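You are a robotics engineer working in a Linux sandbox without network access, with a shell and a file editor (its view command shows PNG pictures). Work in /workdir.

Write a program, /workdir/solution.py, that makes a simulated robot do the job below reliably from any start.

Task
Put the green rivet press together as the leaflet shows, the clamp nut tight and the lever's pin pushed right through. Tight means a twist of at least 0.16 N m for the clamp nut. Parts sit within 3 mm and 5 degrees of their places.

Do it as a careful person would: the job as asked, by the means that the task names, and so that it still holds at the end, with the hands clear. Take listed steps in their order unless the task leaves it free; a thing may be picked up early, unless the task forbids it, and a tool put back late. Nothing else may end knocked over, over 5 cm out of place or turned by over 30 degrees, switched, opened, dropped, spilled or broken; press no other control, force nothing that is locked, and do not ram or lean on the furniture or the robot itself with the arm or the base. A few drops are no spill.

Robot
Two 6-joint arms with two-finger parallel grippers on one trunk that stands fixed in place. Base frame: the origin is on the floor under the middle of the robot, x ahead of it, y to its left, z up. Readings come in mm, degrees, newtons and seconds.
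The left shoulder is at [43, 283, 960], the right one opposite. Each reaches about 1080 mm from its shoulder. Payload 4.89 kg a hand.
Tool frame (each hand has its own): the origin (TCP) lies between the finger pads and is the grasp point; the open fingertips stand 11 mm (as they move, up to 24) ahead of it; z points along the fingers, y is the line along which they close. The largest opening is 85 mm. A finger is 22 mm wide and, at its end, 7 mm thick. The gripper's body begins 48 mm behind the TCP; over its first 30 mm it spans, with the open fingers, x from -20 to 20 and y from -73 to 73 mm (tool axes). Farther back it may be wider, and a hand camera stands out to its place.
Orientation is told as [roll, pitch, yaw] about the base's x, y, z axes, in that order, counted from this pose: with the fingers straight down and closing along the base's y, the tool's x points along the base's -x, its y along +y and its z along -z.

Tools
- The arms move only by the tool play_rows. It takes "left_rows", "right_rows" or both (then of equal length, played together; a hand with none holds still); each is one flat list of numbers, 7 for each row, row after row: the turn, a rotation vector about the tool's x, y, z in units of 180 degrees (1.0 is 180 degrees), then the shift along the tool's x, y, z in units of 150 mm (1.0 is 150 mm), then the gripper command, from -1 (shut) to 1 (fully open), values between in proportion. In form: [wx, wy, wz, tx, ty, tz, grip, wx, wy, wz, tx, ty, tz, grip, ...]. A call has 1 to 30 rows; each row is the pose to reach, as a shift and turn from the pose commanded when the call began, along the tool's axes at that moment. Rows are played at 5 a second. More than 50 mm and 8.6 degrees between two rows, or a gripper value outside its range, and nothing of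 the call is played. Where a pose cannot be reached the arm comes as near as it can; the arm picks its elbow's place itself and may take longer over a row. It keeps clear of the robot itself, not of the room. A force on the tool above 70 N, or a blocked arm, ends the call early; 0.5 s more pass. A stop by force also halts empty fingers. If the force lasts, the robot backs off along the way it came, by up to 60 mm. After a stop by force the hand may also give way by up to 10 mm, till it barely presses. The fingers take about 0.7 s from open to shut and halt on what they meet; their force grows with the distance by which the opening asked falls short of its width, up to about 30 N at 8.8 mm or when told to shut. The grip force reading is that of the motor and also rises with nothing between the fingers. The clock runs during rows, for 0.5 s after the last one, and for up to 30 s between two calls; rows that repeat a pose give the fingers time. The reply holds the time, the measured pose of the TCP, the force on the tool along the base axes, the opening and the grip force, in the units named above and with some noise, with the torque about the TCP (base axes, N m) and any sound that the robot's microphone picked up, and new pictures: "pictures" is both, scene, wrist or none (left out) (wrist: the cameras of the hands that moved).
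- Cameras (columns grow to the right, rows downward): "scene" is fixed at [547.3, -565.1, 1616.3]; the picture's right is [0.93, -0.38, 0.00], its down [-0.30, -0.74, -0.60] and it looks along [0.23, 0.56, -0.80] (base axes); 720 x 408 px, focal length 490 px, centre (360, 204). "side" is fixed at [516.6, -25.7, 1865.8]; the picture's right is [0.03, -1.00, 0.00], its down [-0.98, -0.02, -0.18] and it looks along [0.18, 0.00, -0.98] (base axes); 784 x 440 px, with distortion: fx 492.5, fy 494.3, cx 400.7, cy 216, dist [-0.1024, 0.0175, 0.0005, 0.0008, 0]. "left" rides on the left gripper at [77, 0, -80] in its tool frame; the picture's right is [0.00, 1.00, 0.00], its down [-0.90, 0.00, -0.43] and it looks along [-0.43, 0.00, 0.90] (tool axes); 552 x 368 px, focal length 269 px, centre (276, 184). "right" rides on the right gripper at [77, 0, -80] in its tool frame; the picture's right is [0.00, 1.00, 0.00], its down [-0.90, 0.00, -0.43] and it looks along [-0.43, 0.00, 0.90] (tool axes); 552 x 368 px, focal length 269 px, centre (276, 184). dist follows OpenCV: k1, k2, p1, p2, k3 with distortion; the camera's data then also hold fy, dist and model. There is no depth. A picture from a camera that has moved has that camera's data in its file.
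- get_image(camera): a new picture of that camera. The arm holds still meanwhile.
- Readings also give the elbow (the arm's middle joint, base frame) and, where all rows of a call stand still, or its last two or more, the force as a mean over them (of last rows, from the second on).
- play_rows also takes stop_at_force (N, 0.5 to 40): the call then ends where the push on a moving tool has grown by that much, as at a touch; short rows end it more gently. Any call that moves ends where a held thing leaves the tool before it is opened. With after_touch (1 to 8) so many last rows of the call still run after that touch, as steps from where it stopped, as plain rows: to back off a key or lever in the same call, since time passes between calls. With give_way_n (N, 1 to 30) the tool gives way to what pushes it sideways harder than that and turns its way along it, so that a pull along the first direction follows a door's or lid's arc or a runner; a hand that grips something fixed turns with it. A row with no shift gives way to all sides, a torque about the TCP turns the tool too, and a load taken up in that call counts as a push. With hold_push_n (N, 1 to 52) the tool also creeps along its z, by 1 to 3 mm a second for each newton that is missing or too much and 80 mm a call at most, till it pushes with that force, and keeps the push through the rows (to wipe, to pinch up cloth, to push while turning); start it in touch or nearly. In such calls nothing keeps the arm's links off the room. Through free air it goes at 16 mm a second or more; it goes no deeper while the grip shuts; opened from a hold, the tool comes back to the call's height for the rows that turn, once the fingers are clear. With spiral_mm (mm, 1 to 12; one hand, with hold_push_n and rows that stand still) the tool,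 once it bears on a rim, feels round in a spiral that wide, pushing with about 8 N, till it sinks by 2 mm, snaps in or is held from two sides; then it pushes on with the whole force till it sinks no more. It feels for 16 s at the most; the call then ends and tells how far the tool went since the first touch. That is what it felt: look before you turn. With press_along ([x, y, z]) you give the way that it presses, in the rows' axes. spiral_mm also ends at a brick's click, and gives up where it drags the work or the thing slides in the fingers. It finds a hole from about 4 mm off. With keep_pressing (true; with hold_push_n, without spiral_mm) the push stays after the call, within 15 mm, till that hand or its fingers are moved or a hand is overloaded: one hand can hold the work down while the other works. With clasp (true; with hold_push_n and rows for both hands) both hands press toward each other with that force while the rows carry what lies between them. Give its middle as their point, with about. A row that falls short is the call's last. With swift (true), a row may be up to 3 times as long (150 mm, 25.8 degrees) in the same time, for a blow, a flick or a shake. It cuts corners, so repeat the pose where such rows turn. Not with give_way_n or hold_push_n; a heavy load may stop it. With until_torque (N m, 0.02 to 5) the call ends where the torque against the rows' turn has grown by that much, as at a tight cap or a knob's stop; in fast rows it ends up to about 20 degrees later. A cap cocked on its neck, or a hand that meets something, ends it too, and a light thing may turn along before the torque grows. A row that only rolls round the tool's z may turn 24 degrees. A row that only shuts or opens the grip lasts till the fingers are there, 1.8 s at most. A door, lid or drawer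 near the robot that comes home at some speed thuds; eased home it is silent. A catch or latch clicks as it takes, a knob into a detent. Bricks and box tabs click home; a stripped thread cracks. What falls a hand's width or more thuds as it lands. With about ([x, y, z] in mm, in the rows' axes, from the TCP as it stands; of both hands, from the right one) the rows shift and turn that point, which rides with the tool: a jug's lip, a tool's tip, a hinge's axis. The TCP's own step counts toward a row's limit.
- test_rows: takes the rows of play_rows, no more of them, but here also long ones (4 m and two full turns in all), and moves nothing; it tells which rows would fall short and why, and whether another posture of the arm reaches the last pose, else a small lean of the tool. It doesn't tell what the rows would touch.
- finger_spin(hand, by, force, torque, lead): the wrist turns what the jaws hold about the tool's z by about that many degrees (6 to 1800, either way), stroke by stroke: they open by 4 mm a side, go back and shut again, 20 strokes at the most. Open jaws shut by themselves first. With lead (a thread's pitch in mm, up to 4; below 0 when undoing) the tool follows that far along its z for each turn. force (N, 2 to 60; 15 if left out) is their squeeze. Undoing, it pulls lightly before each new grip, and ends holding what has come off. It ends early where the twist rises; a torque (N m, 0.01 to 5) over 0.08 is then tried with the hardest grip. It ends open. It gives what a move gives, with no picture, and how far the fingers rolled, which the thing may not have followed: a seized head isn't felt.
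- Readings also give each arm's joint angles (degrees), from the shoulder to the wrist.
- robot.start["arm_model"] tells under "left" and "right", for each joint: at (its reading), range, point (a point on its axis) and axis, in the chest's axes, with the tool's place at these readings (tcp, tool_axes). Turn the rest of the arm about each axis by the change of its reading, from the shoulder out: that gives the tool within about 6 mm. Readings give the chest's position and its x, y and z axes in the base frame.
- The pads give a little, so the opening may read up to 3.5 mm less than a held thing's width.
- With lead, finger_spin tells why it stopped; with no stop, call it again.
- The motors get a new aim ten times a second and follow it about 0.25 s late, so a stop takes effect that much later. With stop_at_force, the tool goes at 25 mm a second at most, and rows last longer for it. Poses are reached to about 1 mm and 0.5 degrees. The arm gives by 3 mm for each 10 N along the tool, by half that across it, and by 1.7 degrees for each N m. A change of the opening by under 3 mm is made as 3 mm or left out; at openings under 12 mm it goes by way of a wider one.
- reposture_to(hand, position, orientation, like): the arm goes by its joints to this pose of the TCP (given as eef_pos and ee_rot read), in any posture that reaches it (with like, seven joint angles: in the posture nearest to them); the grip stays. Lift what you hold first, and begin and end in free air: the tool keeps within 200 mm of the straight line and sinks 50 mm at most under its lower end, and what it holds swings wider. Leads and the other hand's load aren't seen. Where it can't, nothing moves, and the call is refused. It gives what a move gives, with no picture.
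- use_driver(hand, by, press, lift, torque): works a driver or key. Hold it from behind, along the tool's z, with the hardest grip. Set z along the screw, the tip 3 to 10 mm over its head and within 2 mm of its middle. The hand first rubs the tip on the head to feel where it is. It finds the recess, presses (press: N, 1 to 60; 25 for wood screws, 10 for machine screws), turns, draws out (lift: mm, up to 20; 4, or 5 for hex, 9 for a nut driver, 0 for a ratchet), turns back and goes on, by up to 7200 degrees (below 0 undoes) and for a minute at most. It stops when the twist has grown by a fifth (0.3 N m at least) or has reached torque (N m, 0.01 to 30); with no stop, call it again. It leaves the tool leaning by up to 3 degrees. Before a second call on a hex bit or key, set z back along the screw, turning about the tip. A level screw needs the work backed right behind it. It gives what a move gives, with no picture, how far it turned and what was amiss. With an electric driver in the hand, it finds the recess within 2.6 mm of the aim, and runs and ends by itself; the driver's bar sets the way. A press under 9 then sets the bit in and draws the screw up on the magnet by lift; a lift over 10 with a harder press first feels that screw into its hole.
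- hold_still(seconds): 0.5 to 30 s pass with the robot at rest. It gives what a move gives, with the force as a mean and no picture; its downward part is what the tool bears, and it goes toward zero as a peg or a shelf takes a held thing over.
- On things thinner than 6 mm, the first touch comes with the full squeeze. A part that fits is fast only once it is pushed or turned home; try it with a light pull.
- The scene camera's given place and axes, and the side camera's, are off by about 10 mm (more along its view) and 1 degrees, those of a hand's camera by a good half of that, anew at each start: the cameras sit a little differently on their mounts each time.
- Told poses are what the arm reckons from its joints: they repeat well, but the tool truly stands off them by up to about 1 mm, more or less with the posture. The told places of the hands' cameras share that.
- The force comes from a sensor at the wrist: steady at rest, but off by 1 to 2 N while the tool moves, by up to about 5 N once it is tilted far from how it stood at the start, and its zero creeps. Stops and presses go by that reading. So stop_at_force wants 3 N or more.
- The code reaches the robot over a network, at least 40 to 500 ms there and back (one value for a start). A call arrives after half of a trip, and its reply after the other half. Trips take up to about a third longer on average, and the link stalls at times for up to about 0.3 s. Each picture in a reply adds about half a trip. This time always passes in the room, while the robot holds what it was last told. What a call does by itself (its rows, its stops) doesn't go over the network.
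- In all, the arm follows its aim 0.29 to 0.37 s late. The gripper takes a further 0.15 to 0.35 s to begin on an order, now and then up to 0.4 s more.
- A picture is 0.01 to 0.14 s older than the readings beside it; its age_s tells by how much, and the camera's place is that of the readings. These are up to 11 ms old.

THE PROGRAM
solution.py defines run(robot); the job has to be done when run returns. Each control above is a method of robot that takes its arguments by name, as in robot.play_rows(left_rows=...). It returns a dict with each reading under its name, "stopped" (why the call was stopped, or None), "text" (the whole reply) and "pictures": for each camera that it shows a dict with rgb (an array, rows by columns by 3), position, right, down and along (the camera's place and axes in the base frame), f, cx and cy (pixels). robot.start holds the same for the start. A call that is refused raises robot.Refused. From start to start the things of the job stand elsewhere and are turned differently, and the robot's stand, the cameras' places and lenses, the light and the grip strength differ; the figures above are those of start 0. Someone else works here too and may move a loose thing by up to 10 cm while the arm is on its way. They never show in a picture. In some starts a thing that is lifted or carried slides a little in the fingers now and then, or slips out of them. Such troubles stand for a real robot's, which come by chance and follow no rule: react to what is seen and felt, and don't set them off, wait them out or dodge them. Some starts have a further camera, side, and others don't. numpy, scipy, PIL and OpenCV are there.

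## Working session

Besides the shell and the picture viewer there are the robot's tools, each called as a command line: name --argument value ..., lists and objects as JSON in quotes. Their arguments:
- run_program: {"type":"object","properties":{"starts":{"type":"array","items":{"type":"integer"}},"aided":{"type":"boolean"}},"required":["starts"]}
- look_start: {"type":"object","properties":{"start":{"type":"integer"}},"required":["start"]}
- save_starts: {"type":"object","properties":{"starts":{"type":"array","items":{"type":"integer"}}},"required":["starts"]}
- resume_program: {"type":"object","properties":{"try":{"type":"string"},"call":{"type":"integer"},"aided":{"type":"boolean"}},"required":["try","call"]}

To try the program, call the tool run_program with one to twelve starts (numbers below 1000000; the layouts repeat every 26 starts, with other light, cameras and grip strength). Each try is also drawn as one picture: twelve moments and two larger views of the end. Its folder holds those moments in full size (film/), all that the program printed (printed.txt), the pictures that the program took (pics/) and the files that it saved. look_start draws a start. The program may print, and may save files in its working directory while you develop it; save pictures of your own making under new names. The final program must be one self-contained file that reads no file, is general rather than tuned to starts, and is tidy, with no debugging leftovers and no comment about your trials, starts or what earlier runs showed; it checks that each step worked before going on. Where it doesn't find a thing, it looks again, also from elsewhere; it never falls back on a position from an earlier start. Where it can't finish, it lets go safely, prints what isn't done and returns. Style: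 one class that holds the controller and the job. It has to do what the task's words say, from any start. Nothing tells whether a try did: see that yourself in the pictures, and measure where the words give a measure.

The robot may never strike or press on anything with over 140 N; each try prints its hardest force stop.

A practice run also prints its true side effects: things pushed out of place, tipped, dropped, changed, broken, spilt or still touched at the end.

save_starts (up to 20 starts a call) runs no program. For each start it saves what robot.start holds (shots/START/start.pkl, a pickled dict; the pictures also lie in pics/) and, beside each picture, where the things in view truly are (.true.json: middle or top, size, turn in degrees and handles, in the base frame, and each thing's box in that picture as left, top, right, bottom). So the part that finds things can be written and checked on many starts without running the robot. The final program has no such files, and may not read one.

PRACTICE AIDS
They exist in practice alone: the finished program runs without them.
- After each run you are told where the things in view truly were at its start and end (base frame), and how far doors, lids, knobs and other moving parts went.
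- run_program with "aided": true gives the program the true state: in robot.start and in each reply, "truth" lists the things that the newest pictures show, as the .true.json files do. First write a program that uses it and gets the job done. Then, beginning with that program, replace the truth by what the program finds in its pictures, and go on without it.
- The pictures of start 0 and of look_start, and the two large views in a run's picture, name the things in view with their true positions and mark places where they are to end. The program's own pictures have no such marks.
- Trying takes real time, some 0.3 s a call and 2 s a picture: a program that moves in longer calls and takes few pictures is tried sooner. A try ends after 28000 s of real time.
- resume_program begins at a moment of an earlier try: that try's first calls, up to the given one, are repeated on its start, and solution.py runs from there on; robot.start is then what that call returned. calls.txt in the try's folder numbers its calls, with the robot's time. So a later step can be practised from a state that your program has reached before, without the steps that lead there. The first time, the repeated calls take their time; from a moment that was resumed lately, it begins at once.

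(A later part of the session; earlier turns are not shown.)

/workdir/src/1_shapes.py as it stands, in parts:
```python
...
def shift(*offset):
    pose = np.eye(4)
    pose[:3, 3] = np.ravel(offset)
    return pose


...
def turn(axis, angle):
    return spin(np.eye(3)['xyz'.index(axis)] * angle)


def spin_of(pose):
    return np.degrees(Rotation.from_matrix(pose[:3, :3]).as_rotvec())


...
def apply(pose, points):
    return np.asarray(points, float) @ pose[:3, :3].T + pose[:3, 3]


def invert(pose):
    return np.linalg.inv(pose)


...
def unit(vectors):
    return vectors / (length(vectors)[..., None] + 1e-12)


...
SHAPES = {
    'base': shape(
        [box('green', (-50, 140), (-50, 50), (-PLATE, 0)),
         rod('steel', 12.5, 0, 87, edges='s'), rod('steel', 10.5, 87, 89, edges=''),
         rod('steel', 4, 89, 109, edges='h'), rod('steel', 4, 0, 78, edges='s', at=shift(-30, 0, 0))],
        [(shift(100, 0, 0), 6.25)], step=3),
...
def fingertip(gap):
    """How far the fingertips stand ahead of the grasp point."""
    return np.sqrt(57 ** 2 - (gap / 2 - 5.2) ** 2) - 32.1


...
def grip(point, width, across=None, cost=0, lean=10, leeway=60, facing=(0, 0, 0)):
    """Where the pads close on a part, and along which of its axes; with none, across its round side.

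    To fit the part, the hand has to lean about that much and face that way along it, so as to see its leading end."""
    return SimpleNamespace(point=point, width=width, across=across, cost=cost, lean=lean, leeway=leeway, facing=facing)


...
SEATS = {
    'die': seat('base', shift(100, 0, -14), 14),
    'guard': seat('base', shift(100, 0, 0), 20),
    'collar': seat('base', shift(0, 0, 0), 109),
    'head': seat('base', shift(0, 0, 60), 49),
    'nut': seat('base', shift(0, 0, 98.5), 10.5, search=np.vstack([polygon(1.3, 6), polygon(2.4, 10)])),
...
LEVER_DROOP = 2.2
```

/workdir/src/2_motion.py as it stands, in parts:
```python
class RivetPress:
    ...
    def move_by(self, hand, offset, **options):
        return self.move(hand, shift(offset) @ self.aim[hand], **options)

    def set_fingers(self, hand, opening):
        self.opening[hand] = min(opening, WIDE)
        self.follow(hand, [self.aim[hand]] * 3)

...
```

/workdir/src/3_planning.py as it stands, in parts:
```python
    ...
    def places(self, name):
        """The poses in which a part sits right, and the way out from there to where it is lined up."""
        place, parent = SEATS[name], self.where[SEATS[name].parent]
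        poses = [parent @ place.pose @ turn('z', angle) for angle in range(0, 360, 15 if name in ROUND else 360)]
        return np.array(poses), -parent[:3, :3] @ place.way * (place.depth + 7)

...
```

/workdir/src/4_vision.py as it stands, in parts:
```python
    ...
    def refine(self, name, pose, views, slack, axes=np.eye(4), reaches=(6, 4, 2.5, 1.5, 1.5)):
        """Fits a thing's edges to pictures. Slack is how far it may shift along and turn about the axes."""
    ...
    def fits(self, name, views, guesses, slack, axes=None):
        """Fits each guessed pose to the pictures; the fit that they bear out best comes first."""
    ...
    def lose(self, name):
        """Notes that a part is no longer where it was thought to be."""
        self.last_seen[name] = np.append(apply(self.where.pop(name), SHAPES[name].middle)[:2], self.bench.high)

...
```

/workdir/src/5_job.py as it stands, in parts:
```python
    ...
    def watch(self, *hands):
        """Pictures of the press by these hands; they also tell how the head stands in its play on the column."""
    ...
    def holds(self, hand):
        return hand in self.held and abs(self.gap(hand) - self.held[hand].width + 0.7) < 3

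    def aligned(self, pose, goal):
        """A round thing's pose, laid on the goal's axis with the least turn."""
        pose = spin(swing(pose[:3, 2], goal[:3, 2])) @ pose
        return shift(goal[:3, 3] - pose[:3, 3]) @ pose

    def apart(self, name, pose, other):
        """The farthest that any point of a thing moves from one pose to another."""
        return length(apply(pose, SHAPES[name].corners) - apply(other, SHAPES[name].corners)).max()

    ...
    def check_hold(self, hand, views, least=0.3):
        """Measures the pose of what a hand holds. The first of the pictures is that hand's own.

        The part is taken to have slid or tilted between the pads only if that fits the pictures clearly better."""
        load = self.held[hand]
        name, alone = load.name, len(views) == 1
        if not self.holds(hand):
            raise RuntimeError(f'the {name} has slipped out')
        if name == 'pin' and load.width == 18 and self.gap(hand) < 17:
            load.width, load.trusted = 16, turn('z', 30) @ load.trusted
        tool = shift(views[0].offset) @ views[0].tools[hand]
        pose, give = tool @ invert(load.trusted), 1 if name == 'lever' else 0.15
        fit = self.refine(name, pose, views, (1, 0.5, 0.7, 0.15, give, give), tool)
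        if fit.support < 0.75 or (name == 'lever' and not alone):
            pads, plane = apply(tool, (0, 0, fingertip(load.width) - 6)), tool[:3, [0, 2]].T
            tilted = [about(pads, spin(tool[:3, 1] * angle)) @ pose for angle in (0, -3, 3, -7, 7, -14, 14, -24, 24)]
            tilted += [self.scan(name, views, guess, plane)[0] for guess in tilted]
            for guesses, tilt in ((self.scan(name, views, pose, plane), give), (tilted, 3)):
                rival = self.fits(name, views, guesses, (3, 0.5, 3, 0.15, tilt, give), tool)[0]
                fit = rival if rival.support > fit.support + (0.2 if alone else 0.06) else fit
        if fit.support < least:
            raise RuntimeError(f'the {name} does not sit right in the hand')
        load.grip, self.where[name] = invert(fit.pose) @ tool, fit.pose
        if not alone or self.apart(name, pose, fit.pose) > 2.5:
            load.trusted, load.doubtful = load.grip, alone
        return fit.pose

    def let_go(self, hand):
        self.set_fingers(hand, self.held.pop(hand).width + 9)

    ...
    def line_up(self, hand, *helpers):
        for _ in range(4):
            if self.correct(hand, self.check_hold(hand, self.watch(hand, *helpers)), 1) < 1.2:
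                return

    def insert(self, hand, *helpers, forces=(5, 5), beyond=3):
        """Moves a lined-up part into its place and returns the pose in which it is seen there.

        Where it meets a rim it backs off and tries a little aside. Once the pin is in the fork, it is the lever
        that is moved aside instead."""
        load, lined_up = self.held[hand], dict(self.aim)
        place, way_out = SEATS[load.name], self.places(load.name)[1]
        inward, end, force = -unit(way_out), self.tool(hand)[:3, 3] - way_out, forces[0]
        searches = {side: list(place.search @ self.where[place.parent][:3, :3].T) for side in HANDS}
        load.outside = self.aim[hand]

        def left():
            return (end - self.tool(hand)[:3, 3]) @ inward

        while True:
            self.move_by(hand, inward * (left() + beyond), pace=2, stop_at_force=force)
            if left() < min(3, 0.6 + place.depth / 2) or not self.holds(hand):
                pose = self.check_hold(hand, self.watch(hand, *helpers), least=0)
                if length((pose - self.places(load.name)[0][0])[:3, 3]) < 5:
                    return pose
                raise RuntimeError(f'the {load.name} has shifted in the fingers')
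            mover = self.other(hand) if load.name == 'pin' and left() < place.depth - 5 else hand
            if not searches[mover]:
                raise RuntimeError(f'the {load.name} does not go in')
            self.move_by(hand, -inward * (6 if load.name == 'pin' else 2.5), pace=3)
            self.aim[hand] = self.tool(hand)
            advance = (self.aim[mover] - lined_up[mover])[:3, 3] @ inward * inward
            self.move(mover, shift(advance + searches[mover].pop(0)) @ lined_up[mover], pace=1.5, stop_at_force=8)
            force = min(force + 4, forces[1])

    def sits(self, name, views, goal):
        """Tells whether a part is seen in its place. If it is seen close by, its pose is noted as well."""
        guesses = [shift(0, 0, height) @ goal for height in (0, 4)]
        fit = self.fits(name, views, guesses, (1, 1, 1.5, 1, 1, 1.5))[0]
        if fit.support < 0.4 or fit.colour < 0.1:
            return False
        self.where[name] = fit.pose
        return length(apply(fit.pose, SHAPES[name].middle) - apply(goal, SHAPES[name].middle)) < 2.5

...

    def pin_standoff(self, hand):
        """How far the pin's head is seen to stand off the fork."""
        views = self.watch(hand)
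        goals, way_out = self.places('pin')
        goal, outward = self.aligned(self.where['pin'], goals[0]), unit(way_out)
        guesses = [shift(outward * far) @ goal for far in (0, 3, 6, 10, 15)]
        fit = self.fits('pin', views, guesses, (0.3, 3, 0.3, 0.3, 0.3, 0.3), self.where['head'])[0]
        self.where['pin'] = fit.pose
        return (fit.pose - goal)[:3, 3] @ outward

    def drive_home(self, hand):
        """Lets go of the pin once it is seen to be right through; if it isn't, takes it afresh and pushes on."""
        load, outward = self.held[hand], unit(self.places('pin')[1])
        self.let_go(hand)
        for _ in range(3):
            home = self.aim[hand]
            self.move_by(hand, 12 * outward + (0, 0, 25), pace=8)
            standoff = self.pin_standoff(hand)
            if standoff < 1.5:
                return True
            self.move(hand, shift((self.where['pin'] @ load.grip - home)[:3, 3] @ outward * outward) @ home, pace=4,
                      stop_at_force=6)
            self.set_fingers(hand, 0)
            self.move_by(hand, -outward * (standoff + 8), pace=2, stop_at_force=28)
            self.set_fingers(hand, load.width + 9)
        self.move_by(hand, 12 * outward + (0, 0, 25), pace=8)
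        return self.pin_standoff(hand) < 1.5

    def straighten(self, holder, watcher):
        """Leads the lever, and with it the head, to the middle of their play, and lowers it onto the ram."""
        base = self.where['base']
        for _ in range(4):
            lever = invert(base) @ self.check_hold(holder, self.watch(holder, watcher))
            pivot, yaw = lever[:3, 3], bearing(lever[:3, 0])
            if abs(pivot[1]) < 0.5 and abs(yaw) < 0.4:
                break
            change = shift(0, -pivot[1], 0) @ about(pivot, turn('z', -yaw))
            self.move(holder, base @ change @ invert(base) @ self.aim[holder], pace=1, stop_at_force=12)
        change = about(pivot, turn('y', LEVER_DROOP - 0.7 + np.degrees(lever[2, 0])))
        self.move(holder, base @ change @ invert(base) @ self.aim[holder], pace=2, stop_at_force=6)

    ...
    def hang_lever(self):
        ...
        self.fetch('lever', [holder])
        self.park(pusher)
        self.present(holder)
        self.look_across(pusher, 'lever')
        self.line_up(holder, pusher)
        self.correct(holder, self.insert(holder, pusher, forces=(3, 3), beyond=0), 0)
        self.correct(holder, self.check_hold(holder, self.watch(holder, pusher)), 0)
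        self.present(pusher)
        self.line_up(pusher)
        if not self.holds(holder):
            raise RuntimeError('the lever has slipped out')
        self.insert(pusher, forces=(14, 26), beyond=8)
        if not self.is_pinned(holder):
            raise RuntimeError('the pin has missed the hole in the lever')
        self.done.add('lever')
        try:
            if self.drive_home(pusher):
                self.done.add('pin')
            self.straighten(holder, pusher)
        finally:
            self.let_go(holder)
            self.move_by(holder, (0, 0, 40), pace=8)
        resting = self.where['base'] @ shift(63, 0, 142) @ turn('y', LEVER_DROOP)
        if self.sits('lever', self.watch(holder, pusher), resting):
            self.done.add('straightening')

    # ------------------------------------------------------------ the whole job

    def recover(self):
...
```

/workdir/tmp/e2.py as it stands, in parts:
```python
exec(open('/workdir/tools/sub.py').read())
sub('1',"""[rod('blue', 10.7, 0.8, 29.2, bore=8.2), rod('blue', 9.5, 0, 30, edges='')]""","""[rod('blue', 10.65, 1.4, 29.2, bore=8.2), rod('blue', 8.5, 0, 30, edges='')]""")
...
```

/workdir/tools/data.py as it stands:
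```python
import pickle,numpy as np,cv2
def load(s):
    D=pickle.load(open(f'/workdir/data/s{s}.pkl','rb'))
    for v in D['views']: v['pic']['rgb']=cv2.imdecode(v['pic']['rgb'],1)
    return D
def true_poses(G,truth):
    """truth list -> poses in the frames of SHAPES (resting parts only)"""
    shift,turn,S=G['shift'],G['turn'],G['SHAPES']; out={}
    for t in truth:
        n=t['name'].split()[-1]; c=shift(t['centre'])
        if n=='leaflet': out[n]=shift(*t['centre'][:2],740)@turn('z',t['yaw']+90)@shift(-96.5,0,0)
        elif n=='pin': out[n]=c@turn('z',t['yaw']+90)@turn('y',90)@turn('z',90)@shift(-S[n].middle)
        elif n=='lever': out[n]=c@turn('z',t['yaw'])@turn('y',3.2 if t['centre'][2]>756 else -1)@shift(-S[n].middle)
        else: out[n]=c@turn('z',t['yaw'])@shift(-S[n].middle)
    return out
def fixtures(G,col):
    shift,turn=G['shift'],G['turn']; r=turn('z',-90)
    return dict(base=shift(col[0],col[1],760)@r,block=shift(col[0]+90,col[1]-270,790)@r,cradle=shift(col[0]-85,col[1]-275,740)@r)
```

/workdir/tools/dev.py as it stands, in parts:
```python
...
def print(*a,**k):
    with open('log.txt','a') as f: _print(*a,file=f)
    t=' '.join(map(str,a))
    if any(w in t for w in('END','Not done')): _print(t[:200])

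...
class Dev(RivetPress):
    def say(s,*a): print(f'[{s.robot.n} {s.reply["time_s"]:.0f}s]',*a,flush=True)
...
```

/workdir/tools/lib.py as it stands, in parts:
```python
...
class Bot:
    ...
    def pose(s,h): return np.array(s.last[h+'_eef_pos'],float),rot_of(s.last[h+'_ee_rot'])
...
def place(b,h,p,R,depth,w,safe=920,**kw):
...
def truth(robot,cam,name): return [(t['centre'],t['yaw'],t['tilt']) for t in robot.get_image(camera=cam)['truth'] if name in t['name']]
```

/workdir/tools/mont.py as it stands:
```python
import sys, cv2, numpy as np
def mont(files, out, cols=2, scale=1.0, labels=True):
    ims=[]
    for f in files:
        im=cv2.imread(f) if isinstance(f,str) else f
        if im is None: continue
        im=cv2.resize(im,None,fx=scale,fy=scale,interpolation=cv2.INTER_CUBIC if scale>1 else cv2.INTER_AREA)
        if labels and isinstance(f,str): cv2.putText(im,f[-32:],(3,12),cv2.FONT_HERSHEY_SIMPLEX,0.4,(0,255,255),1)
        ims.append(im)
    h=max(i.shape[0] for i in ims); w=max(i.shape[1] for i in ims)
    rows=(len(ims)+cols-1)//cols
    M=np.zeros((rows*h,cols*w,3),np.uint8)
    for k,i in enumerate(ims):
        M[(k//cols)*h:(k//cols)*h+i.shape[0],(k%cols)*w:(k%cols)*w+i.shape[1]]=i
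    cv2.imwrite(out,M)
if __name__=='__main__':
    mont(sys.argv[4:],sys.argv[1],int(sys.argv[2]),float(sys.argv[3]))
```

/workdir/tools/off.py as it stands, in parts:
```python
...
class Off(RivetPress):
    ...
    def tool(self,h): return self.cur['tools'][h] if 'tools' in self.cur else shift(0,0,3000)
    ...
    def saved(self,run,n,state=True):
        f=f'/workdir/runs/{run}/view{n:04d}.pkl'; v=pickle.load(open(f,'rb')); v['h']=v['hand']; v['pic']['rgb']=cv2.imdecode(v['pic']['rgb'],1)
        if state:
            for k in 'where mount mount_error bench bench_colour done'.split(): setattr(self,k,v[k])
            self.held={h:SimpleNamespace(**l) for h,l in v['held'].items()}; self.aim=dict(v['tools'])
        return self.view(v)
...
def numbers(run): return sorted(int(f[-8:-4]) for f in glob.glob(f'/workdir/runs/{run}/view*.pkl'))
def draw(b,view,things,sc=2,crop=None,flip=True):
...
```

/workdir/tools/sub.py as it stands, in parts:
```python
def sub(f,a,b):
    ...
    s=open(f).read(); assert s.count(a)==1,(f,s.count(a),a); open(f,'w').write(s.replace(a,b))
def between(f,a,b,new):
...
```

```bash
cd /workdir; cat tools/dev.py; cat tools/build.sh; cat tools/sub.py; cat tools/log.sh; cat tmp/t36.py; ls runs
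```

```text
# ======== development hooks (not part of the final program)
import sys, pickle, time, traceback, os
np.set_printoptions(precision=1, suppress=True, linewidth=200)

def true_poses(truth):
    out={}
    for t in truth or []:
        n=t['name'].split()[-1]; out[n]=t
    return out

_print=print
def print(*a,**k):
    with open('log.txt','a') as f: _print(*a,file=f)
    t=' '.join(map(str,a))
    if any(w in t for w in('END','Not done')): _print(t[:200])

class Proxy:
    def __init__(s,r,n=0): s.r=r; s.n=n; s.start=r.start; s.Refused=r.Refused; s.truth={}; s.raw=None
    def __getattr__(s,k):
        f=getattr(s.r,k)
        def g(**kw):
            s.n+=1; rep=f(**kw)
            if k=='get_image': s.truth=true_poses(rep.get('truth')); s.raw=rep['pictures'][kw['camera']]
            else:
                if rep['stopped'] and 'as much as was asked' not in rep['stopped']: print('      STOP',s.n,rep['stopped'][:150])
                for key in rep:
                    if 'sound' in key and rep[key]: print('      SOUND',s.n,rep[key])
            return rep
        return g

class Dev(RivetPress):
    def say(s,*a): print(f'[{s.robot.n} {s.reply["time_s"]:.0f}s]',*a,flush=True)
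    def err(s,n,pose):
        t=s.robot.truth.get(n)
        if t is None: return ''
        e=apply(pose,SHAPES[n].middle)-t['centre']
        return f"err {e} true {t['centre']} yaw {t['yaw']:.0f} tilt {t['tilt']}"
    def look(s,hand):
        v=super().look(hand); v.n=s.robot.n; v.truth=s.robot.truth
        raw=dict(s.robot.raw); raw['rgb']=cv2.imencode('.jpg',raw['rgb'],[1,97,cv2.IMWRITE_JPEG_SAMPLING_FACTOR,cv2.IMWRITE_JPEG_SAMPLING_FACTOR_444])[1]
        pickle.dump(dict(pic=raw,hand=hand,tools=v.tools,gaps=v.gaps,truth=s.robot.truth,where=dict(s.where),mount=s.mount,mount_error=s.mount_error,bench=s.bench,bench_colour=s.bench_colour,held={h:vars(l).copy() for h,l in s.held.items()},done=list(s.done)),open(f'view{v.n:04d}.pkl','wb'))
        return v
    def anchored_look(s,hand):
        v=super().anchored_look(hand); s.say('    anchor',hand,v.offset); return v
    def find(s,name,views,fallen=False):
        t=time.time(); f=super().find(name,views,fallen); m=apply(f.pose,SHAPES[name].middle)
        tr=[v.truth[name] for v in views if name in v.truth]
        s.say(f'  {"refind" if name in s.last_seen else "find"} {name} {m} up {f.pose[2,2]:.1f} views {len(views)} col {f.colour:.2f} sup {f.support:.2f}',f'err {m-tr[-1]["centre"]}' if tr else '',f'{time.time()-t:.0f}s'); return f
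    def polish(s,name,views,g):
        f=super().polish(name,views,g)
        if sys._getframe(1).f_code.co_name=='pick': s.say(f'    polish {name} col {f.colour:.2f} sup {f.support:.2f}',s.err(name,f.pose))
        return f
    def plan(s,name,pose,hands,*a):
        t=time.time(); p=super().plan(name,pose,hands,*a)
        if sys._getframe(1).f_code.co_name!='bring_near': return p
        if p:
            a=pose@p.reach; b=p.goal@p.grip; d=lambda T:f'yaw {bearing(T[:3,1])-90:.0f} lean {np.degrees(np.arcsin(T[:3,2]@np.cross(T[:3,1],[0,0,1]))):.0f}'
            s.say(f'  plan {name} {p.hand} cost {p.cost:.1f} open {p.opening} w {p.width} pick {a[:3,3]} {d(a)} -> {b[:3,3]} {d(b)} {time.time()-t:.0f}s')
        else: s.say(f'  plan {name} none {time.time()-t:.0f}s')
        return p
    def refine(s,*a,**k):
        s.lastfit=super().refine(*a,**k); return s.lastfit
    def check_hold(s,hand,views,**k):
        g=s.held[hand].trusted; p=super().check_hold(hand,views,**k); n=s.held[hand].name; m=SHAPES[n].middle
        d=apply(invert(s.held[hand].grip),m)-apply(invert(g),m)
        sup=s.refine(n,p,views,[.01]*6,reaches=(1.5,)).support
        s.say(f'    hold {n} gap {s.gap(hand)} shift {d} turn {spin_of(invert(s.held[hand].grip)@g)} sup {sup:.2f}','DOUBT'*s.held[hand].doubtful,s.err(n,p)); return p
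    def watch(s,*hands):
        v=super().watch(*hands)
        if 'head' in s.done:
            r=invert(s.where['base'])@s.where['head']; s.say(f'    head {r[:3,3]} {spin_of(r)} sup {s.lastfit.support:.2f}',s.err('head',s.where['head']))
        return v
    def correct(s,hand,pose,share):
        a=s.aim[hand]; r=super().correct(hand,pose,share); s.say(f'    correct {s.held[hand].name} {r:.2f}',s.aim[hand][:3,3]-a[:3,3],spin_of(s.aim[hand]@invert(a))); return r
    def insert(s,hand,*h,**k):
        n=s.robot.n; p=s.tool(hand); name=s.held[hand].name; w=s.places(name)[1]; s.pushing=(hand,p,w); s.pecks=[]
        try: return super().insert(hand,*h,**k)
        finally: s.pushing=None; s.say(f'  push {name}','PECKS'*(len(s.pecks)>1),' '.join(s.pecks),s.reply[hand+'_ft_force'])
    def is_pinned(s,hand):
        p=s.tool(hand); r=super().is_pinned(hand); s.say('  pinned',r,s.tool(hand)[:3,3]-p[:3,3],s.reply[hand+'_ft_force']); return r
    def roll_upright(s):
        p=s.where['lever']; s.say('  ROLL',np.degrees(np.arctan2(p[2,1],p[2,2]))); super().roll_upright()
    def relay(s,name,hands):
        t=time.time(); p=super().relay(name,hands)
        if not p: s.say(f'  RELAY {name} none {time.time()-t:.0f}s'); return p
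        a=s.where[name]@p.reach; b=p.goal@p.grip; d=lambda T:f'yaw {bearing(T[:3,1])-90:.0f} lean {np.degrees(np.arcsin(T[:3,2]@np.cross(T[:3,1],[0,0,1]))):.0f}'
        s.say(f'  RELAY {name} {p.hand} cost {p.cost:.1f} open {p.opening} w {p.width} pick {a[:3,3]} {d(a)} -> {b[:3,3]} {d(b)} {time.time()-t:.0f}s'); return p
    def settle(s,hand,goal):
        try: super().settle(hand,goal)
        except RuntimeError: s.say('  SHORT',goal[:3,3],s.tool(hand)[:3,3],s.reply['text'][:300].replace(chr(10),' | ')); raise
    def look_across(s,hand,name):
        t=time.time(); super().look_across(hand,name); s.say('  ACROSS',name,s.reply[hand+'_eef_pos'],s.reply[hand+'_ee_rot'],f'{time.time()-t:.0f}s')
    def pin_standoff(s,hand):
        r=super().pin_standoff(hand); s.say(f'  standoff {r:.1f}',s.err('pin',s.where['pin'])); return r
    def lose(s,name): s.say('  LOSE',name,s.err(name,s.where[name])); super().lose(name)
    def fits(s,*a,**k):
        r=super().fits(*a,**k); s.lastbest=r[0]; return r
    def follow(s,hand,poses,**o):
        p=s.tool(hand); r=super().follow(hand,poses,**o)
        if getattr(s,'pushing',None) and s.pushing[0]==hand and o.get('stop_at_force') not in(None,8): _,q,w=s.pushing; s.pecks.append(f'{(s.tool(hand)[:3,3]-q[:3,3]+w)@unit(w):.1f}')
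        if 'until_torque' in o and not r: s.say('  torque stop',s.reply[hand+'_eef_pos'],s.reply[hand+'_ee_rot'],s.reply[hand+'_wrist_torque'])
        return r
    def twist(s,hand):
        t=super().twist(hand); s.tw.append(t); return t
    def nip_up(s,hand,yaw):
        s.tw=[]; r=super().nip_up(hand,yaw); s.say('  nip',r,' '.join(f'{t*100:.0f}' for t in s.tw)); return r
    def sits(s,name,views,goal):
        r=super().sits(name,views,goal); f=s.lastbest; m=SHAPES[name].middle
        s.say(f'  sits {name} {r} {apply(f.pose,m)-apply(goal,m)} sup {f.support:.2f} col {f.colour:.2f}',s.err(name,f.pose)); return r
    def find_base(s):
        super().find_base(); s.say('base',s.where['base'][:3,3],f"{bearing(s.where['base'][:3,0]):.2f}")
    def attempt(s,title,step,*a):
        s.follow('left',[s.aim['left']]) if s.where else None
        pickle.dump({k:v for k,v in vars(s).items() if k not in('robot','reply','troubles','views')},open(f'state{s.robot.n:04d}.pkl','wb'))
        s.say('STEP',step.__name__,*a,f'cpu {time.process_time():.0f}')
        def logged(*a):
            try: step(*a)
            except Exception as e: s.say('TROUBLE',repr(e)[:150],[f.name for f in traceback.extract_tb(e.__traceback__)][-4:]); raise
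        return super().attempt(title,logged,*a)

def run(robot):
    if RESUME:
        b=Dev.__new__(Dev); vars(b).update(pickle.loads(RESUME)); b.robot=Proxy(robot,RESUME_AT); b.reply=robot.start; b.troubles=RuntimeError,ValueError,robot.Refused; b.views=[]
    else: b=Dev(Proxy(robot))
    b.run(); b.say('END',f'cpu {time.process_time():.0f}')
#!/bin/bash
# build.sh final | dev [state.pkl]
cd /workdir
cat src/1_*.py src/2_*.py src/3_*.py src/4_*.py src/5_*.py > solution.py
if [ "$1" = dev ]; then
  cat tools/dev.py >> solution.py
  if [ -n "$2" ]; then python -c "
import sys,re,base64,zlib
print('import base64,zlib; RESUME=zlib.decompress(base64.b64decode(%r)); RESUME_AT=%d'%(base64.b64encode(zlib.compress(open('$2','rb').read())).decode(),int(re.findall(r'state(\d+)','$2')[0])))" >> solution.py
  else echo "RESUME=None" >> solution.py; fi
fi
python -c "import solution" && wc -l solution.py
def sub(f,a,b):
    f='/workdir/'+({'1':'src/1_shapes.py','2':'src/2_motion.py','3':'src/3_planning.py','4':'src/4_vision.py','5':'src/5_job.py','d':'tools/dev.py'}.get(f,f))
    s=open(f).read(); assert s.count(a)==1,(f,s.count(a),a); open(f,'w').write(s.replace(a,b))
def between(f,a,b,new):
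    p='/workdir/'+{'1':'src/1_shapes.py','2':'src/2_motion.py','3':'src/3_planning.py','4':'src/4_vision.py','5':'src/5_job.py','d':'tools/dev.py'}[f]; s=open(p).read()
    assert s.count(a)==1,(a,s.count(a)); i=s.index(a); j=s.index(b,i+len(a)); open(p,'w').write(s[:i]+new+s[j:])
#!/bin/bash
# log.sh run [grep pattern] : the dev log without the survey's finds
grep -v ' find \|anchor' /workdir/runs/$1/log.txt | grep -E "${2:-.}" | sed 's/  */ /g; s/\[ /[/g; s/ \]/]/g; s/\.0,/,/g; s/\.0\]/]/g' | cut -c1-${3:-170}
exec(open('/workdir/tools/off.py').read())
b=Off(); ims=[]
for n in (571,575,457):
    v=b.saved('031_start1',n); r=FALLS['ram'][0][0]
    P=shift(778,-170,750)@turn('z',-61-90)@r@shift(0,0,-47)
    cands=[shift(778,-170,750)@turn('z',a)@r@shift(0,0,-47) for a in (-151,-61,29,119)]
    T=max((b.polish('ram',[v],[c]) for c in cands),key=lambda f:f.worth); print('true',T.support,T.colour,T.pose[:3,3],T.pose[:3,2])
    S=b.search('ram',[v],r,b.bench.high)
    for p in S: print('   ',apply(p,SHAPES['ram'].middle),p[:3,2],b.likeness('ram',p[None],[v],[b.unexplained(v,'ram')]))
    print('  true like',b.likeness('ram',T.pose[None],[v],[b.unexplained(v,'ram')]))
    c=(b.project(v,np.array([[778,-170,750.]]))[0][0]+.5)*2.5
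    def cr(im): return cv2.getRectSubPix(im,(400,400),tuple(map(float,c)))
    ims.append(cr(draw(b,v,{'ram':T.pose},2.5,flip=False)))
    ims.append(cr(draw(b,v,{'ram':S[0]},2.5,flip=False)))
    m=np.dstack([v.colours[COLOURS.index('steel')],b.unexplained(v,'ram')*.4,v.colours[COLOURS.index('brass')]]).astype(np.float32)
    ims.append(cr(cv2.resize((m*255).astype(np.uint8),None,fx=2.5,fy=2.5)))
mont(ims,'/workdir/tmp/m.png',3)
002_start1
004_start0
005_start0
006_start0
007_start0
008_start0
009_start0
010_start0
011_start0
012_start0
013_start0
014_start0
015_start0
016_start0
017_start0
018_start0
019_start0
019_start1
019_start5
019_start6
020_start10
020_start11
020_start2
020_start3
020_start4
020_start7
020_start8
020_start9
021_start12
021_start13
021_start14
021_start15
021_start16
021_start17
021_start18
021_start19
022_start0
023_start0
024_start0
025_start1
025_start2
025_start3
025_start4
025_start5
025_start6
025_start7
025_start8
026_start5
027_start8
028_start8
029_start8
030_start0
031_start0
031_start1
031_start2
031_start4
031_start6
031_start7
```

```bash
cd /workdir; cat > tmp/e1.py <<'EOF'
exec(open('/workdir/tools/sub.py').read())
between('5','    def pin_standoff(self, hand):','    def straighten(',
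'''    def drive_home(self, hand):
        """Lets go of the pin and pushes on its head with the shut fingertips, however it sat in the grip."""
        goals, way_out = self.places('pin')
        outward = unit(way_out)
        self.let_go(hand)
        self.move_by(hand, 45 * outward, pace=8)
        self.set_fingers(hand, 0)
        way = apply(goals[0], (0, 0, -18)) - (0, 0, 3) - apply(self.aim[hand], (-11, 0, fingertip(0)))
        ahead = way @ outward * outward
        self.move_by(hand, way - ahead, pace=4)
        self.move_by(hand, ahead, pace=2, stop_at_force=24)
        self.move_by(hand, 8 * outward, pace=2)
        self.opening[hand] = 30
        self.move_by(hand, (0, 0, 25), pace=8)

''')
sub('5','''        self.line_up(pusher)
        if not self.holds(holder):''','''        self.line_up(pusher)
        if self.held[pusher].doubtful:
            self.line_up(pusher, holder)
        if not self.holds(holder):''')
sub('5','''            if self.drive_home(pusher):
                self.done.add('pin')
            self.straighten(holder, pusher)
''','''            self.drive_home(pusher)
            self.straighten(holder, pusher)
''')
sub('5','''        resting = self.where['base'] @ shift(63, 0, 142) @ turn('y', LEVER_DROOP)
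        if self.sits('lever', self.watch(holder, pusher), resting):
            self.done.add('straightening')
''','''        views = self.watch(holder, pusher)
        if self.sits('lever', views, self.where['base'] @ shift(63, 0, 142) @ turn('y', LEVER_DROOP)):
            self.done.add('straightening')
        if self.sits('pin', views, self.aligned(self.where['pin'], self.places('pin')[0][0])):
            self.done.add('pin')
''')
sub('5','(0.2 if alone else 0.06)','(0.27 if alone else 0.12)')
sub('5','''        if not alone or self.apart(name, pose, fit.pose) > 2.5:
            load.trusted, load.doubtful = load.grip, alone
''','''        load.doubtful = alone and (load.doubtful or self.apart(name, pose, fit.pose) > 2.5)
        load.trusted = load.trusted if alone else load.grip
''')
sub('5','left() < min(3, 0.6 + place.depth / 2)','left() < min(6, 0.6 + place.depth / 2)')
sub('5','[0][0])[:3, 3]) < 5:','[0][0])[:3, 3]) < 7:')
sub('5','''        guesses = [shift(0, 0, height) @ goal for height in (0, 4)]
        fit = self.fits(name, views, guesses, (1, 1, 1.5, 1, 1, 1.5))[0]
''','''        fit = self.fits(name, views, [goal], (1, 1, 1.5, 1, 1, 1.5))[0]
''')
between('d','    def pin_standoff(s,hand):','    def lose(',
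'''    def drive_home(s,hand):
        g=s.places('pin')[0][0]; s.homing=(hand,g); super().drive_home(hand); s.homing=None
''')
sub('d',"        if 'until_torque' in o","""        if getattr(s,'homing',None) and o.get('stop_at_force')==24: s.say('  home',r,apply(invert(s.homing[1])@s.tool(hand),(-11,0,fingertip(0))),s.reply[hand+'_ft_force'])
        if 'until_torque' in o""")
EOF
python tmp/e1.py; cat tools/off.py; tools/log.sh 031_start0 'STEP|sits|standoff|push|pinned' | tail -30
```

```text
"""offline harness"""
import sys,time,pickle,glob; sys.path.insert(0,'/workdir/tools')
from data import *
from mont import mont
exec(''.join(open(f).read() for f in sorted(glob.glob('/workdir/src/[1-5]_*.py'))))
np.set_printoptions(precision=1, suppress=True, linewidth=200)
class Off(RivetPress):
    def __init__(self):
        self.bench_colour={}; self.where={}; self.mount_error={h:np.eye(4) for h in HANDS}; self.robot=self; self.held={}; self.done=[]; self.handled=set(); self.last_seen={}
        a=np.radians(25.5); M=shift(77.6,0,-80.1); M[:3,:3]=[[0,-np.cos(a),-np.sin(a)],[1,0,0],[0,-np.sin(a),np.cos(a)]]
        self.mount={h:M for h in HANDS}; self.shoulder={'left':np.array([60,420,960.]),'right':np.array([60,-420,960.])}
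        self.aim={h:shift(self.shoulder[h]+[460,0,100])@attitude(0) for h in HANDS}; self.cur={'gap':85}; self.opening=dict.fromkeys(HANDS,85)
    def get_image(self,camera): return {'pictures':{camera:self.cur['pic']}}
    def tool(self,h): return self.cur['tools'][h] if 'tools' in self.cur else shift(0,0,3000)
    def gap(self,h): return self.cur['gaps'][h] if 'gaps' in self.cur else self.cur['gap']
    def view(self,v):
        self.cur=v; w=self.look(v['h']); w.rgb=v['pic']['rgb']; w.truth=v.get('truth'); w.tag=v.get('tag'); return w
    def saved(self,run,n,state=True):
        f=f'/workdir/runs/{run}/view{n:04d}.pkl'; v=pickle.load(open(f,'rb')); v['h']=v['hand']; v['pic']['rgb']=cv2.imdecode(v['pic']['rgb'],1)
        if state:
            for k in 'where mount mount_error bench bench_colour done'.split(): setattr(self,k,v[k])
            self.held={h:SimpleNamespace(**l) for h,l in v['held'].items()}; self.aim=dict(v['tools'])
        return self.view(v)
G=globals()
def numbers(run): return sorted(int(f[-8:-4]) for f in glob.glob(f'/workdir/runs/{run}/view*.pkl'))
def draw(b,view,things,sc=2,crop=None,flip=True):
    im=cv2.resize(view.rgb[...,::-1],None,fx=sc,fy=sc,interpolation=cv2.INTER_CUBIC); im=(255*(im/255.)**.8).astype(np.uint8); allp=[]
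    for n,T in things.items():
        P=apply(T,outline_of(SHAPES[n],apply(invert(T),b.eye(view)[:3,3]))[0]); uv=b.project(view,P)[0]; allp.append(uv)
        for q in (uv[b.in_sight(view,n,T,P)]+.5)*sc-.5: cv2.circle(im,tuple(np.round(q*8).astype(int)),7,(255,0,255),-1,cv2.LINE_AA,3)
    if crop:
        c=(np.vstack(allp).mean(0)*sc).astype(int); im=cv2.getRectSubPix(im,(crop,crop),tuple(map(float,c)))
    return np.ascontiguousarray(im[::-1,::-1] if flip else im)
[125 371s] STEP fit guard cpu 112
[143 414s] push guard -0.3 [0.3, -0.9, 0.8]
[146 418s] sits guard True [-0.2 -0.1 1.] sup 0.88 col 0.59 err [-0.6 0.4 1.4] true [790, 0, 769] yaw -6 tilt 0
[147 419s] STEP fit collar cpu 120
[166 463s] push collar 1.0 [-0.4, -1.2, 0.4]
[169 468s] sits collar True [-0.1 0.1 0.6] sup 0.70 col 0.19 err [-0.3 0.6 1.1] true [790, 100, 790] yaw -89 tilt 0
[170 469s] STEP fit head cpu 126
[197 523s] push head 0.2 [-0.8, -0.3, -2.9]
[200 528s] sits head True [0.3 -1.1 0.3] sup 0.59 col 0.46 err [-0. 0.5 1.9] true [790, 60, 865] yaw -90 tilt 2
[201 530s] STEP fit nut cpu 131
[222 569s] push nut 0.9 [0.4, -4.6, -2.3]
[225 574s] sits nut True [0.2 0. -0.1] sup 0.85 col 0.59 err [0. 0.6 0.8] true [790, 100, 866] yaw 29 tilt 0
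[226 575s] STEP tighten cpu 136
[350 908s] sits nut True [0.1 0.3 2.] sup 0.77 col 0.65 err [-0.1 0.8 2.3] true [790, 100, 858] yaw 40 tilt 0
[351 910s] STEP fit spring cpu 137
[378 960s] push spring 0.1 [0.2, 0.2, -0.4]
[381 964s] sits spring True [0.7 -0.3 1.] sup 0.86 col 0.64 err [-0.4 0.5 2.] true [790, 0, 864] yaw -165 tilt 1
[382 966s] STEP fit ram cpu 142
[406 1022s] push ram 1.1 [-0.7, -0.7, 0.8]
[409 1026s] sits ram False [-0.3 0.9 2.9] sup 0.68 col 0.79 err [-0.3 1.1 3.8] true [789, 0, 844] yaw 144 tilt 1
[421 1051s] sits ram True [-0.5 0.1 -0.2] sup 0.73 col 0.35 err [-0.5 0.3 0.7] true [789, 0, 844] yaw 144 tilt 1
[422 1053s] STEP hang_lever cpu 148
[502 1203s] push lever -0.3 [0.3, 0, -3.4]
[512 1222s] push pin -4.1 [-12.1, -0.3, -0.2]
[514 1225s] pinned True [-0.8 0. 1.3] [7.2, -0.8, -4.7]
[517 1229s] standoff 1.7 err [-0.8 0. 0.8] true [778, 37, 901] yaw -90 tilt 91
[523 1240s] standoff 2.4 err [-1.9 0.2 1.9] true [778, 37, 900] yaw -90 tilt 93
[529 1252s] standoff 2.6 err [-1.1 0.9 1.9] true [777, 36, 900] yaw -90 tilt 93
[535 1264s] standoff 2.7 err [-1. -0.1 1.8] true [777, 37, 900] yaw -90 tilt 93
[548 1280s] sits lever True [0.8 0.5 0.] sup 0.81 col 0.41 err [0.1 1.4 0.4] true [790, -66, 898] yaw -90 tilt 2
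```

```bash
cd /workdir; export OMP_NUM_THREADS=1 OPENBLAS_NUM_THREADS=1; cat > tmp/t37.py <<'EOF'
exec(open('/workdir/tools/off.py').read())
b=Off(); ims=[]
for run in ('031_start0','031_start2','031_start4','031_start6','031_start7'):
    ns=numbers(run)[-2:]
    vs=[b.saved(run,n) for n in ns]
    base=b.where['base']
    for v in vs:
        f=b.refine('base',base,[v],(0.6,0.6,0.6,.01,.01,.01),reaches=(4,2.5,1.5,1.5)); v.offset=base[:3,3]-f.pose[:3,3]
    yaws=spin_of(invert(base)@b.where['head'])[2],-1.5,0,1.5
    fit=max([b.refine('head',base@SEATS['head'].pose@turn('z',y)@turn('y',.4),vs,(0.5,0.6,0.4,0.2,0.4,1.5),base) for y in yaws],key=lambda f:f.support); b.where['head']=fit.pose
    w=b.where['pin']; g=b.aligned(w,b.places('pin')[0][0])
    print(run,ns,[v.truth.get('pin',{}).get('centre') for v in vs],apply(g,SHAPES['pin'].middle))
    for d in (0,-3,3,6,10):
        gg=g@shift(0,0,d); f=b.fits('pin',vs,[gg],(1,1,1.5,1,1,1.5))[0]
        print('   ',d,apply(invert(gg)@f.pose,SHAPES['pin'].middle)-SHAPES['pin'].middle,f'{f.support:.2f} {f.colour:.2f}')
    for v in vs: ims.append(draw(b,v,{'pin':g},3,crop=330))
mont(ims,'/workdir/tmp/m.png',4)
EOF
python tmp/t37.py
```

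```text
031_start0 [547, 548] [[779.0, 36.0, 901.0], [779.0, 36.0, 901.0]] [779.6  37.1 902. ]
    0 [-0.4  0.9 -0.9] 0.58 0.48
    -3 [-0.7  1.2  1.4] 0.62 0.39
    3 [-0.6  1.   0. ] 0.44 0.53
    6 [-0.7  0.7 -0.2] 0.40 0.60
    10 [-0.8  0.5 -0.7] 0.39 0.54
031_start2 [620, 621] [[779.0, 36.0, 901.0], [779.0, 36.0, 901.0]] [780.   36.2 902. ]
    0 [-0.7  0.9 -1.4] 0.58 0.45
    -3 [-0.7  1.1  0.9] 0.54 0.39
    3 [-0.8  0.9  0.2] 0.41 0.57
    6 [-0.8  0.5 -0.2] 0.44 0.57
    10 [-0.9  1.  -1.2] 0.40 0.48
031_start4 [514, 515] [[830.0, -14.0, 901.0], [830.0, -14.0, 901.0]] [830.7 -13.9 901.4]
    0 [ 0.9  0.5 -0.7] 0.39 0.55
    -3 [0.8 0.7 1. ] 0.37 0.55
    3 [ 0.9  0.7 -0.1] 0.33 0.57
    6 [ 0.9  0.4 -0.1] 0.35 0.58
    10 [ 0.9  0.4 -0.3] 0.37 0.49
031_start6 [535, 536] [[779.0, -14.0, 901.0], [779.0, -14.0, 901.0]] [780.9 -13.8 901.8]
    0 [-0.7 -1.9  0.4] 0.39 0.42
    -3 [-0.7  1.   0.9] 0.47 0.39
    3 [-0.4 -2.  -1.6] 0.38 0.47
    6 [-0.7  0.8 -0.4] 0.27 0.50
    10 [-0.8  0.8  0.4] 0.28 0.48
031_start7 [561, 562] [[779.0, 35.0, 901.0], [779.0, 35.0, 901.0]] [779.8  36.2 900.6]
    0 [-0.1  0.9 -1.3] 0.38 0.52
    -3 [-0.9  1.6  0.3] 0.39 0.42
    3 [-0.1 -1.7 -0.7] 0.30 0.53
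    6 [0.6 0.9 0.4] 0.33 0.54
    10 [ 0.6  0.8 -0.7] 0.36 0.51
```

View /workdir/tmp/m.png

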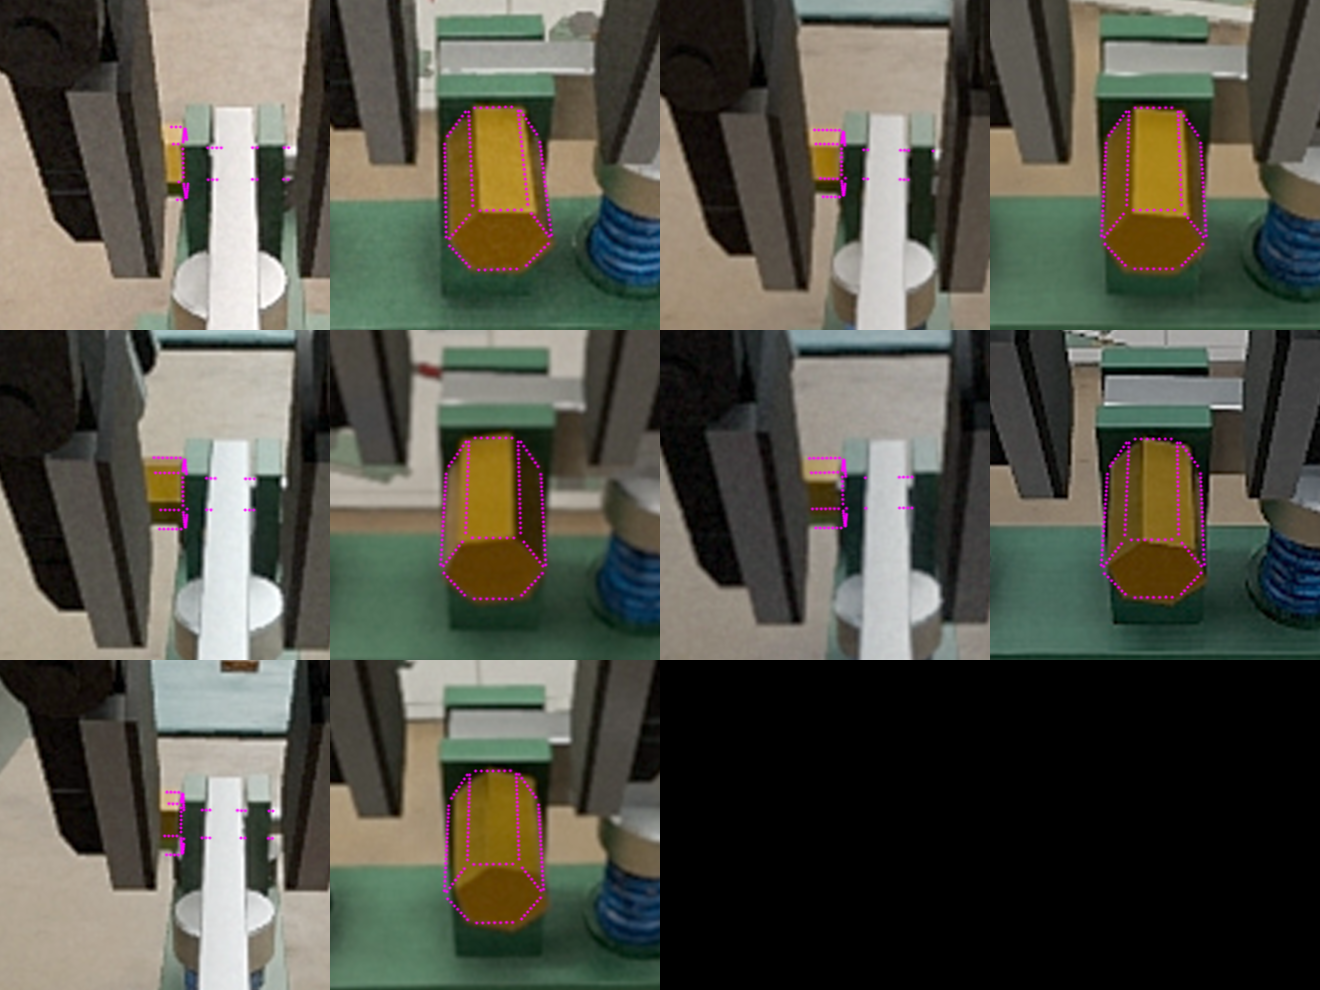

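```bash
cd /workdir; cat > tmp/e2.py <<'EOF'
exec(open('/workdir/tools/sub.py').read())
between('5','    def drive_home(self, hand):','    def straighten(',
'''    def drive_home(self, hand):
        """Lets go of the pin, pushes on its head with the shut fingertips and tells whether it is right through."""
        goals, way_out = self.places('pin')
        outward, end = unit(way_out), apply(goals[0], (0, 0, -25.8)) - (0, 0, 3)

        def way():
            return end - apply(self.tool(hand), (-11, 0, fingertip(0)))

        self.let_go(hand)
        self.move_by(hand, 45 * outward, pace=8)
        self.set_fingers(hand, 0)
        self.move_by(hand, way() + 16 * outward, pace=4, stop_at_force=10)
        for force in (20, 30, 40):
            self.move_by(hand, (way() @ outward - 9) * outward, pace=2, stop_at_force=force)
            home = way() @ outward > -1
            self.move_by(hand, 10 * outward, pace=2)
            if home:
                break
        self.opening[hand] = 30
        self.move_by(hand, (0, 0, 25), pace=8)
        return home

''')
sub('5','''            self.drive_home(pusher)
            self.straighten(holder, pusher)
''','''            if self.drive_home(pusher):
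                self.done.add('pin')
            self.straighten(holder, pusher)
''')
between('5','''        views = self.watch(holder, pusher)
        if self.sits('lever', views''','''
    # ------------------------------------------------------------ the whole job''','''        resting = self.where['base'] @ shift(63, 0, 142) @ turn('y', LEVER_DROOP)
        if self.sits('lever', self.watch(holder, pusher), resting):
            self.done.add('straightening')
''')
sub('d',"super().drive_home(hand); s.homing=None","r=super().drive_home(hand); s.homing=None; return r")
sub('d',"o.get('stop_at_force')==24","o.get('stop_at_force',0)>=20")
EOF
python tmp/e2.py; ls runs/031_start0/state*; tools/build.sh dev runs/031_start0/state0422.pkl
```

```text
runs/031_start0/state0000.pkl
runs/031_start0/state0057.pkl
runs/031_start0/state0088.pkl
runs/031_start0/state0125.pkl
runs/031_start0/state0147.pkl
runs/031_start0/state0170.pkl
runs/031_start0/state0201.pkl
runs/031_start0/state0226.pkl
runs/031_start0/state0351.pkl
runs/031_start0/state0382.pkl
runs/031_start0/state0422.pkl
1682 solution.py
```

resume_program --try "runs/031_start0" --call 422 --aided true

```text
start 0: the program crashed; ended at 1088 s after 17 calls; force stops 0; side effects: rp pin is still touched; picture: runs/032_start0/film.png
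truly, at the start (base frame, mm): brass rivet die middle [880.0, -170.0, 793.0], turned -90.0 degrees; die guard middle [939.0, 460.0, 749.0], turned 9.0 degrees; column collar middle [800.0, 231.0, 770.0], turned -59.0 degrees; press head middle [663.0, 202.0, 786.0], turned 111.0 degrees; return spring middle [640.0, -183.0, 755.0], turned 106.0 degrees; press ram middle [892.0, 88.0, 787.0], turned -140.0 degrees; press lever middle [705.0, -210.0, 758.0], turned -90.0 degrees; pivot pin middle [894.0, -302.0, 748.0], turned -79.0 degrees; clamp nut middle [1026.0, 346.0, 748.0], turned 59.0 degrees
truly, at the end (base frame, mm): brass rivet die middle [790.0, 0.0, 763.0], turned -45.0 degrees; die guard middle [790.0, 0.0, 769.0], turned -6.0 degrees; column collar middle [790.0, 100.0, 790.0], turned -89.0 degrees; press head middle [790.0, 61.0, 866.0], turned -91.0 degrees; return spring middle [789.0, -1.0, 864.0], turned -166.0 degrees; press ram middle [789.0, 0.0, 844.0], turned 144.0 degrees; press lever middle [705.0, -210.0, 758.0], turned -90.0 degrees; pivot pin middle [894.0, -302.0, 793.0], turned -81.0 degrees; clamp nut middle [790.0, 100.0, 858.0], turned 40.0 degrees; leaflet middle [1064.0, -89.0, 873.0], turned -92.0 degrees
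Traceback (most recent call last):
  File "solution.py", line 1681, in run
    b.run(); b.say('END',f'cpu {time.process_time():.0f}')
    ~~~~~^^
  File "solution.py", line 1542, in run
    if not self.attempt(title, *step):
           ~~~~~~~~~~~~^^^^^^^^^^^^^^
  File "solution.py", line 1675, in attempt
    return super().attempt(title,logged,*a)
           ~~~~~~~~~~~~~~~^^^^^^^^^^^^^^^^^
  File "solution.py", line 1523, in attempt
    step(*arguments)
    ~~~~^^^^^^^^^^^^
  File "solution.py", line 1673, in logged
    try: step(*a)
         ~~~~^^^^
  File "solution.py", line 1464, in hang_lever
    self.fetch('pin', [pusher])
    ~~~~~~~~~~^^^^^^^^^^^^^^^^^
  File "solution.py", line 1272, in fetch
    self.pick(self.bring_near(name, hands))
              ~~~~~~~~~~~~~~~^^^^^^^^^^^^^
  File "solution.py", line 1262, in bring_near
    if self.pick(plan):
       ~~~~~~~~~^^^^^^
  File "solution.py", line 1181, in pick
    self.check_hold(hand, [self.look(hand)])
    ~~~~~~~~~~~~~~~^^^^^^^^^^^^^^^^^^^^^^^^^
  File "solution.py", line 1622, in check_hold
    s.say(f'    hold {n} gap {s.gap(hand)} shift {d} turn {spin_of(invert(s.held[hand].grip)@g)} sup {sup:.2f}','DOUBT'*s.held[hand].doubtful,s.err(n,p)); return p
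                                                                                                                ~~~~~~~^~~~~~~~~~~~~~~~~~~~~~
TypeError: can't multiply sequence by non-int of type 'numpy.bool'
```

```bash
cd /workdir; sed -i "s/'DOUBT'\*s.held\[hand\].doubtful/'DOUBT'*bool(s.held[hand].doubtful)/" tools/dev.py; tools/build.sh dev runs/031_start0/state0422.pkl
```

```text
1682 solution.py
```

resume_program --try "runs/031_start0" --call 422 --aided true

```text
start 0: the program ran to its end; ended at 1306 s after 136 calls; force stops 0; side effects: none; picture: runs/033_start0/film.png
truly, at the start (base frame, mm): brass rivet die middle [880.0, -170.0, 793.0], turned -90.0 degrees; die guard middle [939.0, 460.0, 749.0], turned 9.0 degrees; column collar middle [800.0, 231.0, 770.0], turned -59.0 degrees; press head middle [663.0, 202.0, 786.0], turned 111.0 degrees; return spring middle [640.0, -183.0, 755.0], turned 106.0 degrees; press ram middle [892.0, 88.0, 787.0], turned -140.0 degrees; press lever middle [705.0, -210.0, 758.0], turned -90.0 degrees; pivot pin middle [894.0, -302.0, 748.0], turned -79.0 degrees; clamp nut middle [1026.0, 346.0, 748.0], turned 59.0 degrees
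truly, at the end (base frame, mm): brass rivet die middle [790.0, 0.0, 763.0], turned -45.0 degrees; die guard middle [790.0, 0.0, 769.0], turned -6.0 degrees; column collar middle [790.0, 99.0, 790.0], turned -88.0 degrees; press head middle [790.0, 60.0, 866.0], turned -90.0 degrees; return spring middle [790.0, -1.0, 864.0], turned -165.0 degrees; press ram middle [790.0, -1.0, 844.0], turned 144.0 degrees; press lever middle [789.0, -67.0, 898.0], turned -90.0 degrees; pivot pin middle [779.0, 35.0, 901.0], turned -89.0 degrees; clamp nut middle [790.0, 100.0, 858.0], turned 40.0 degrees
[558 1306s] END cpu 35
```

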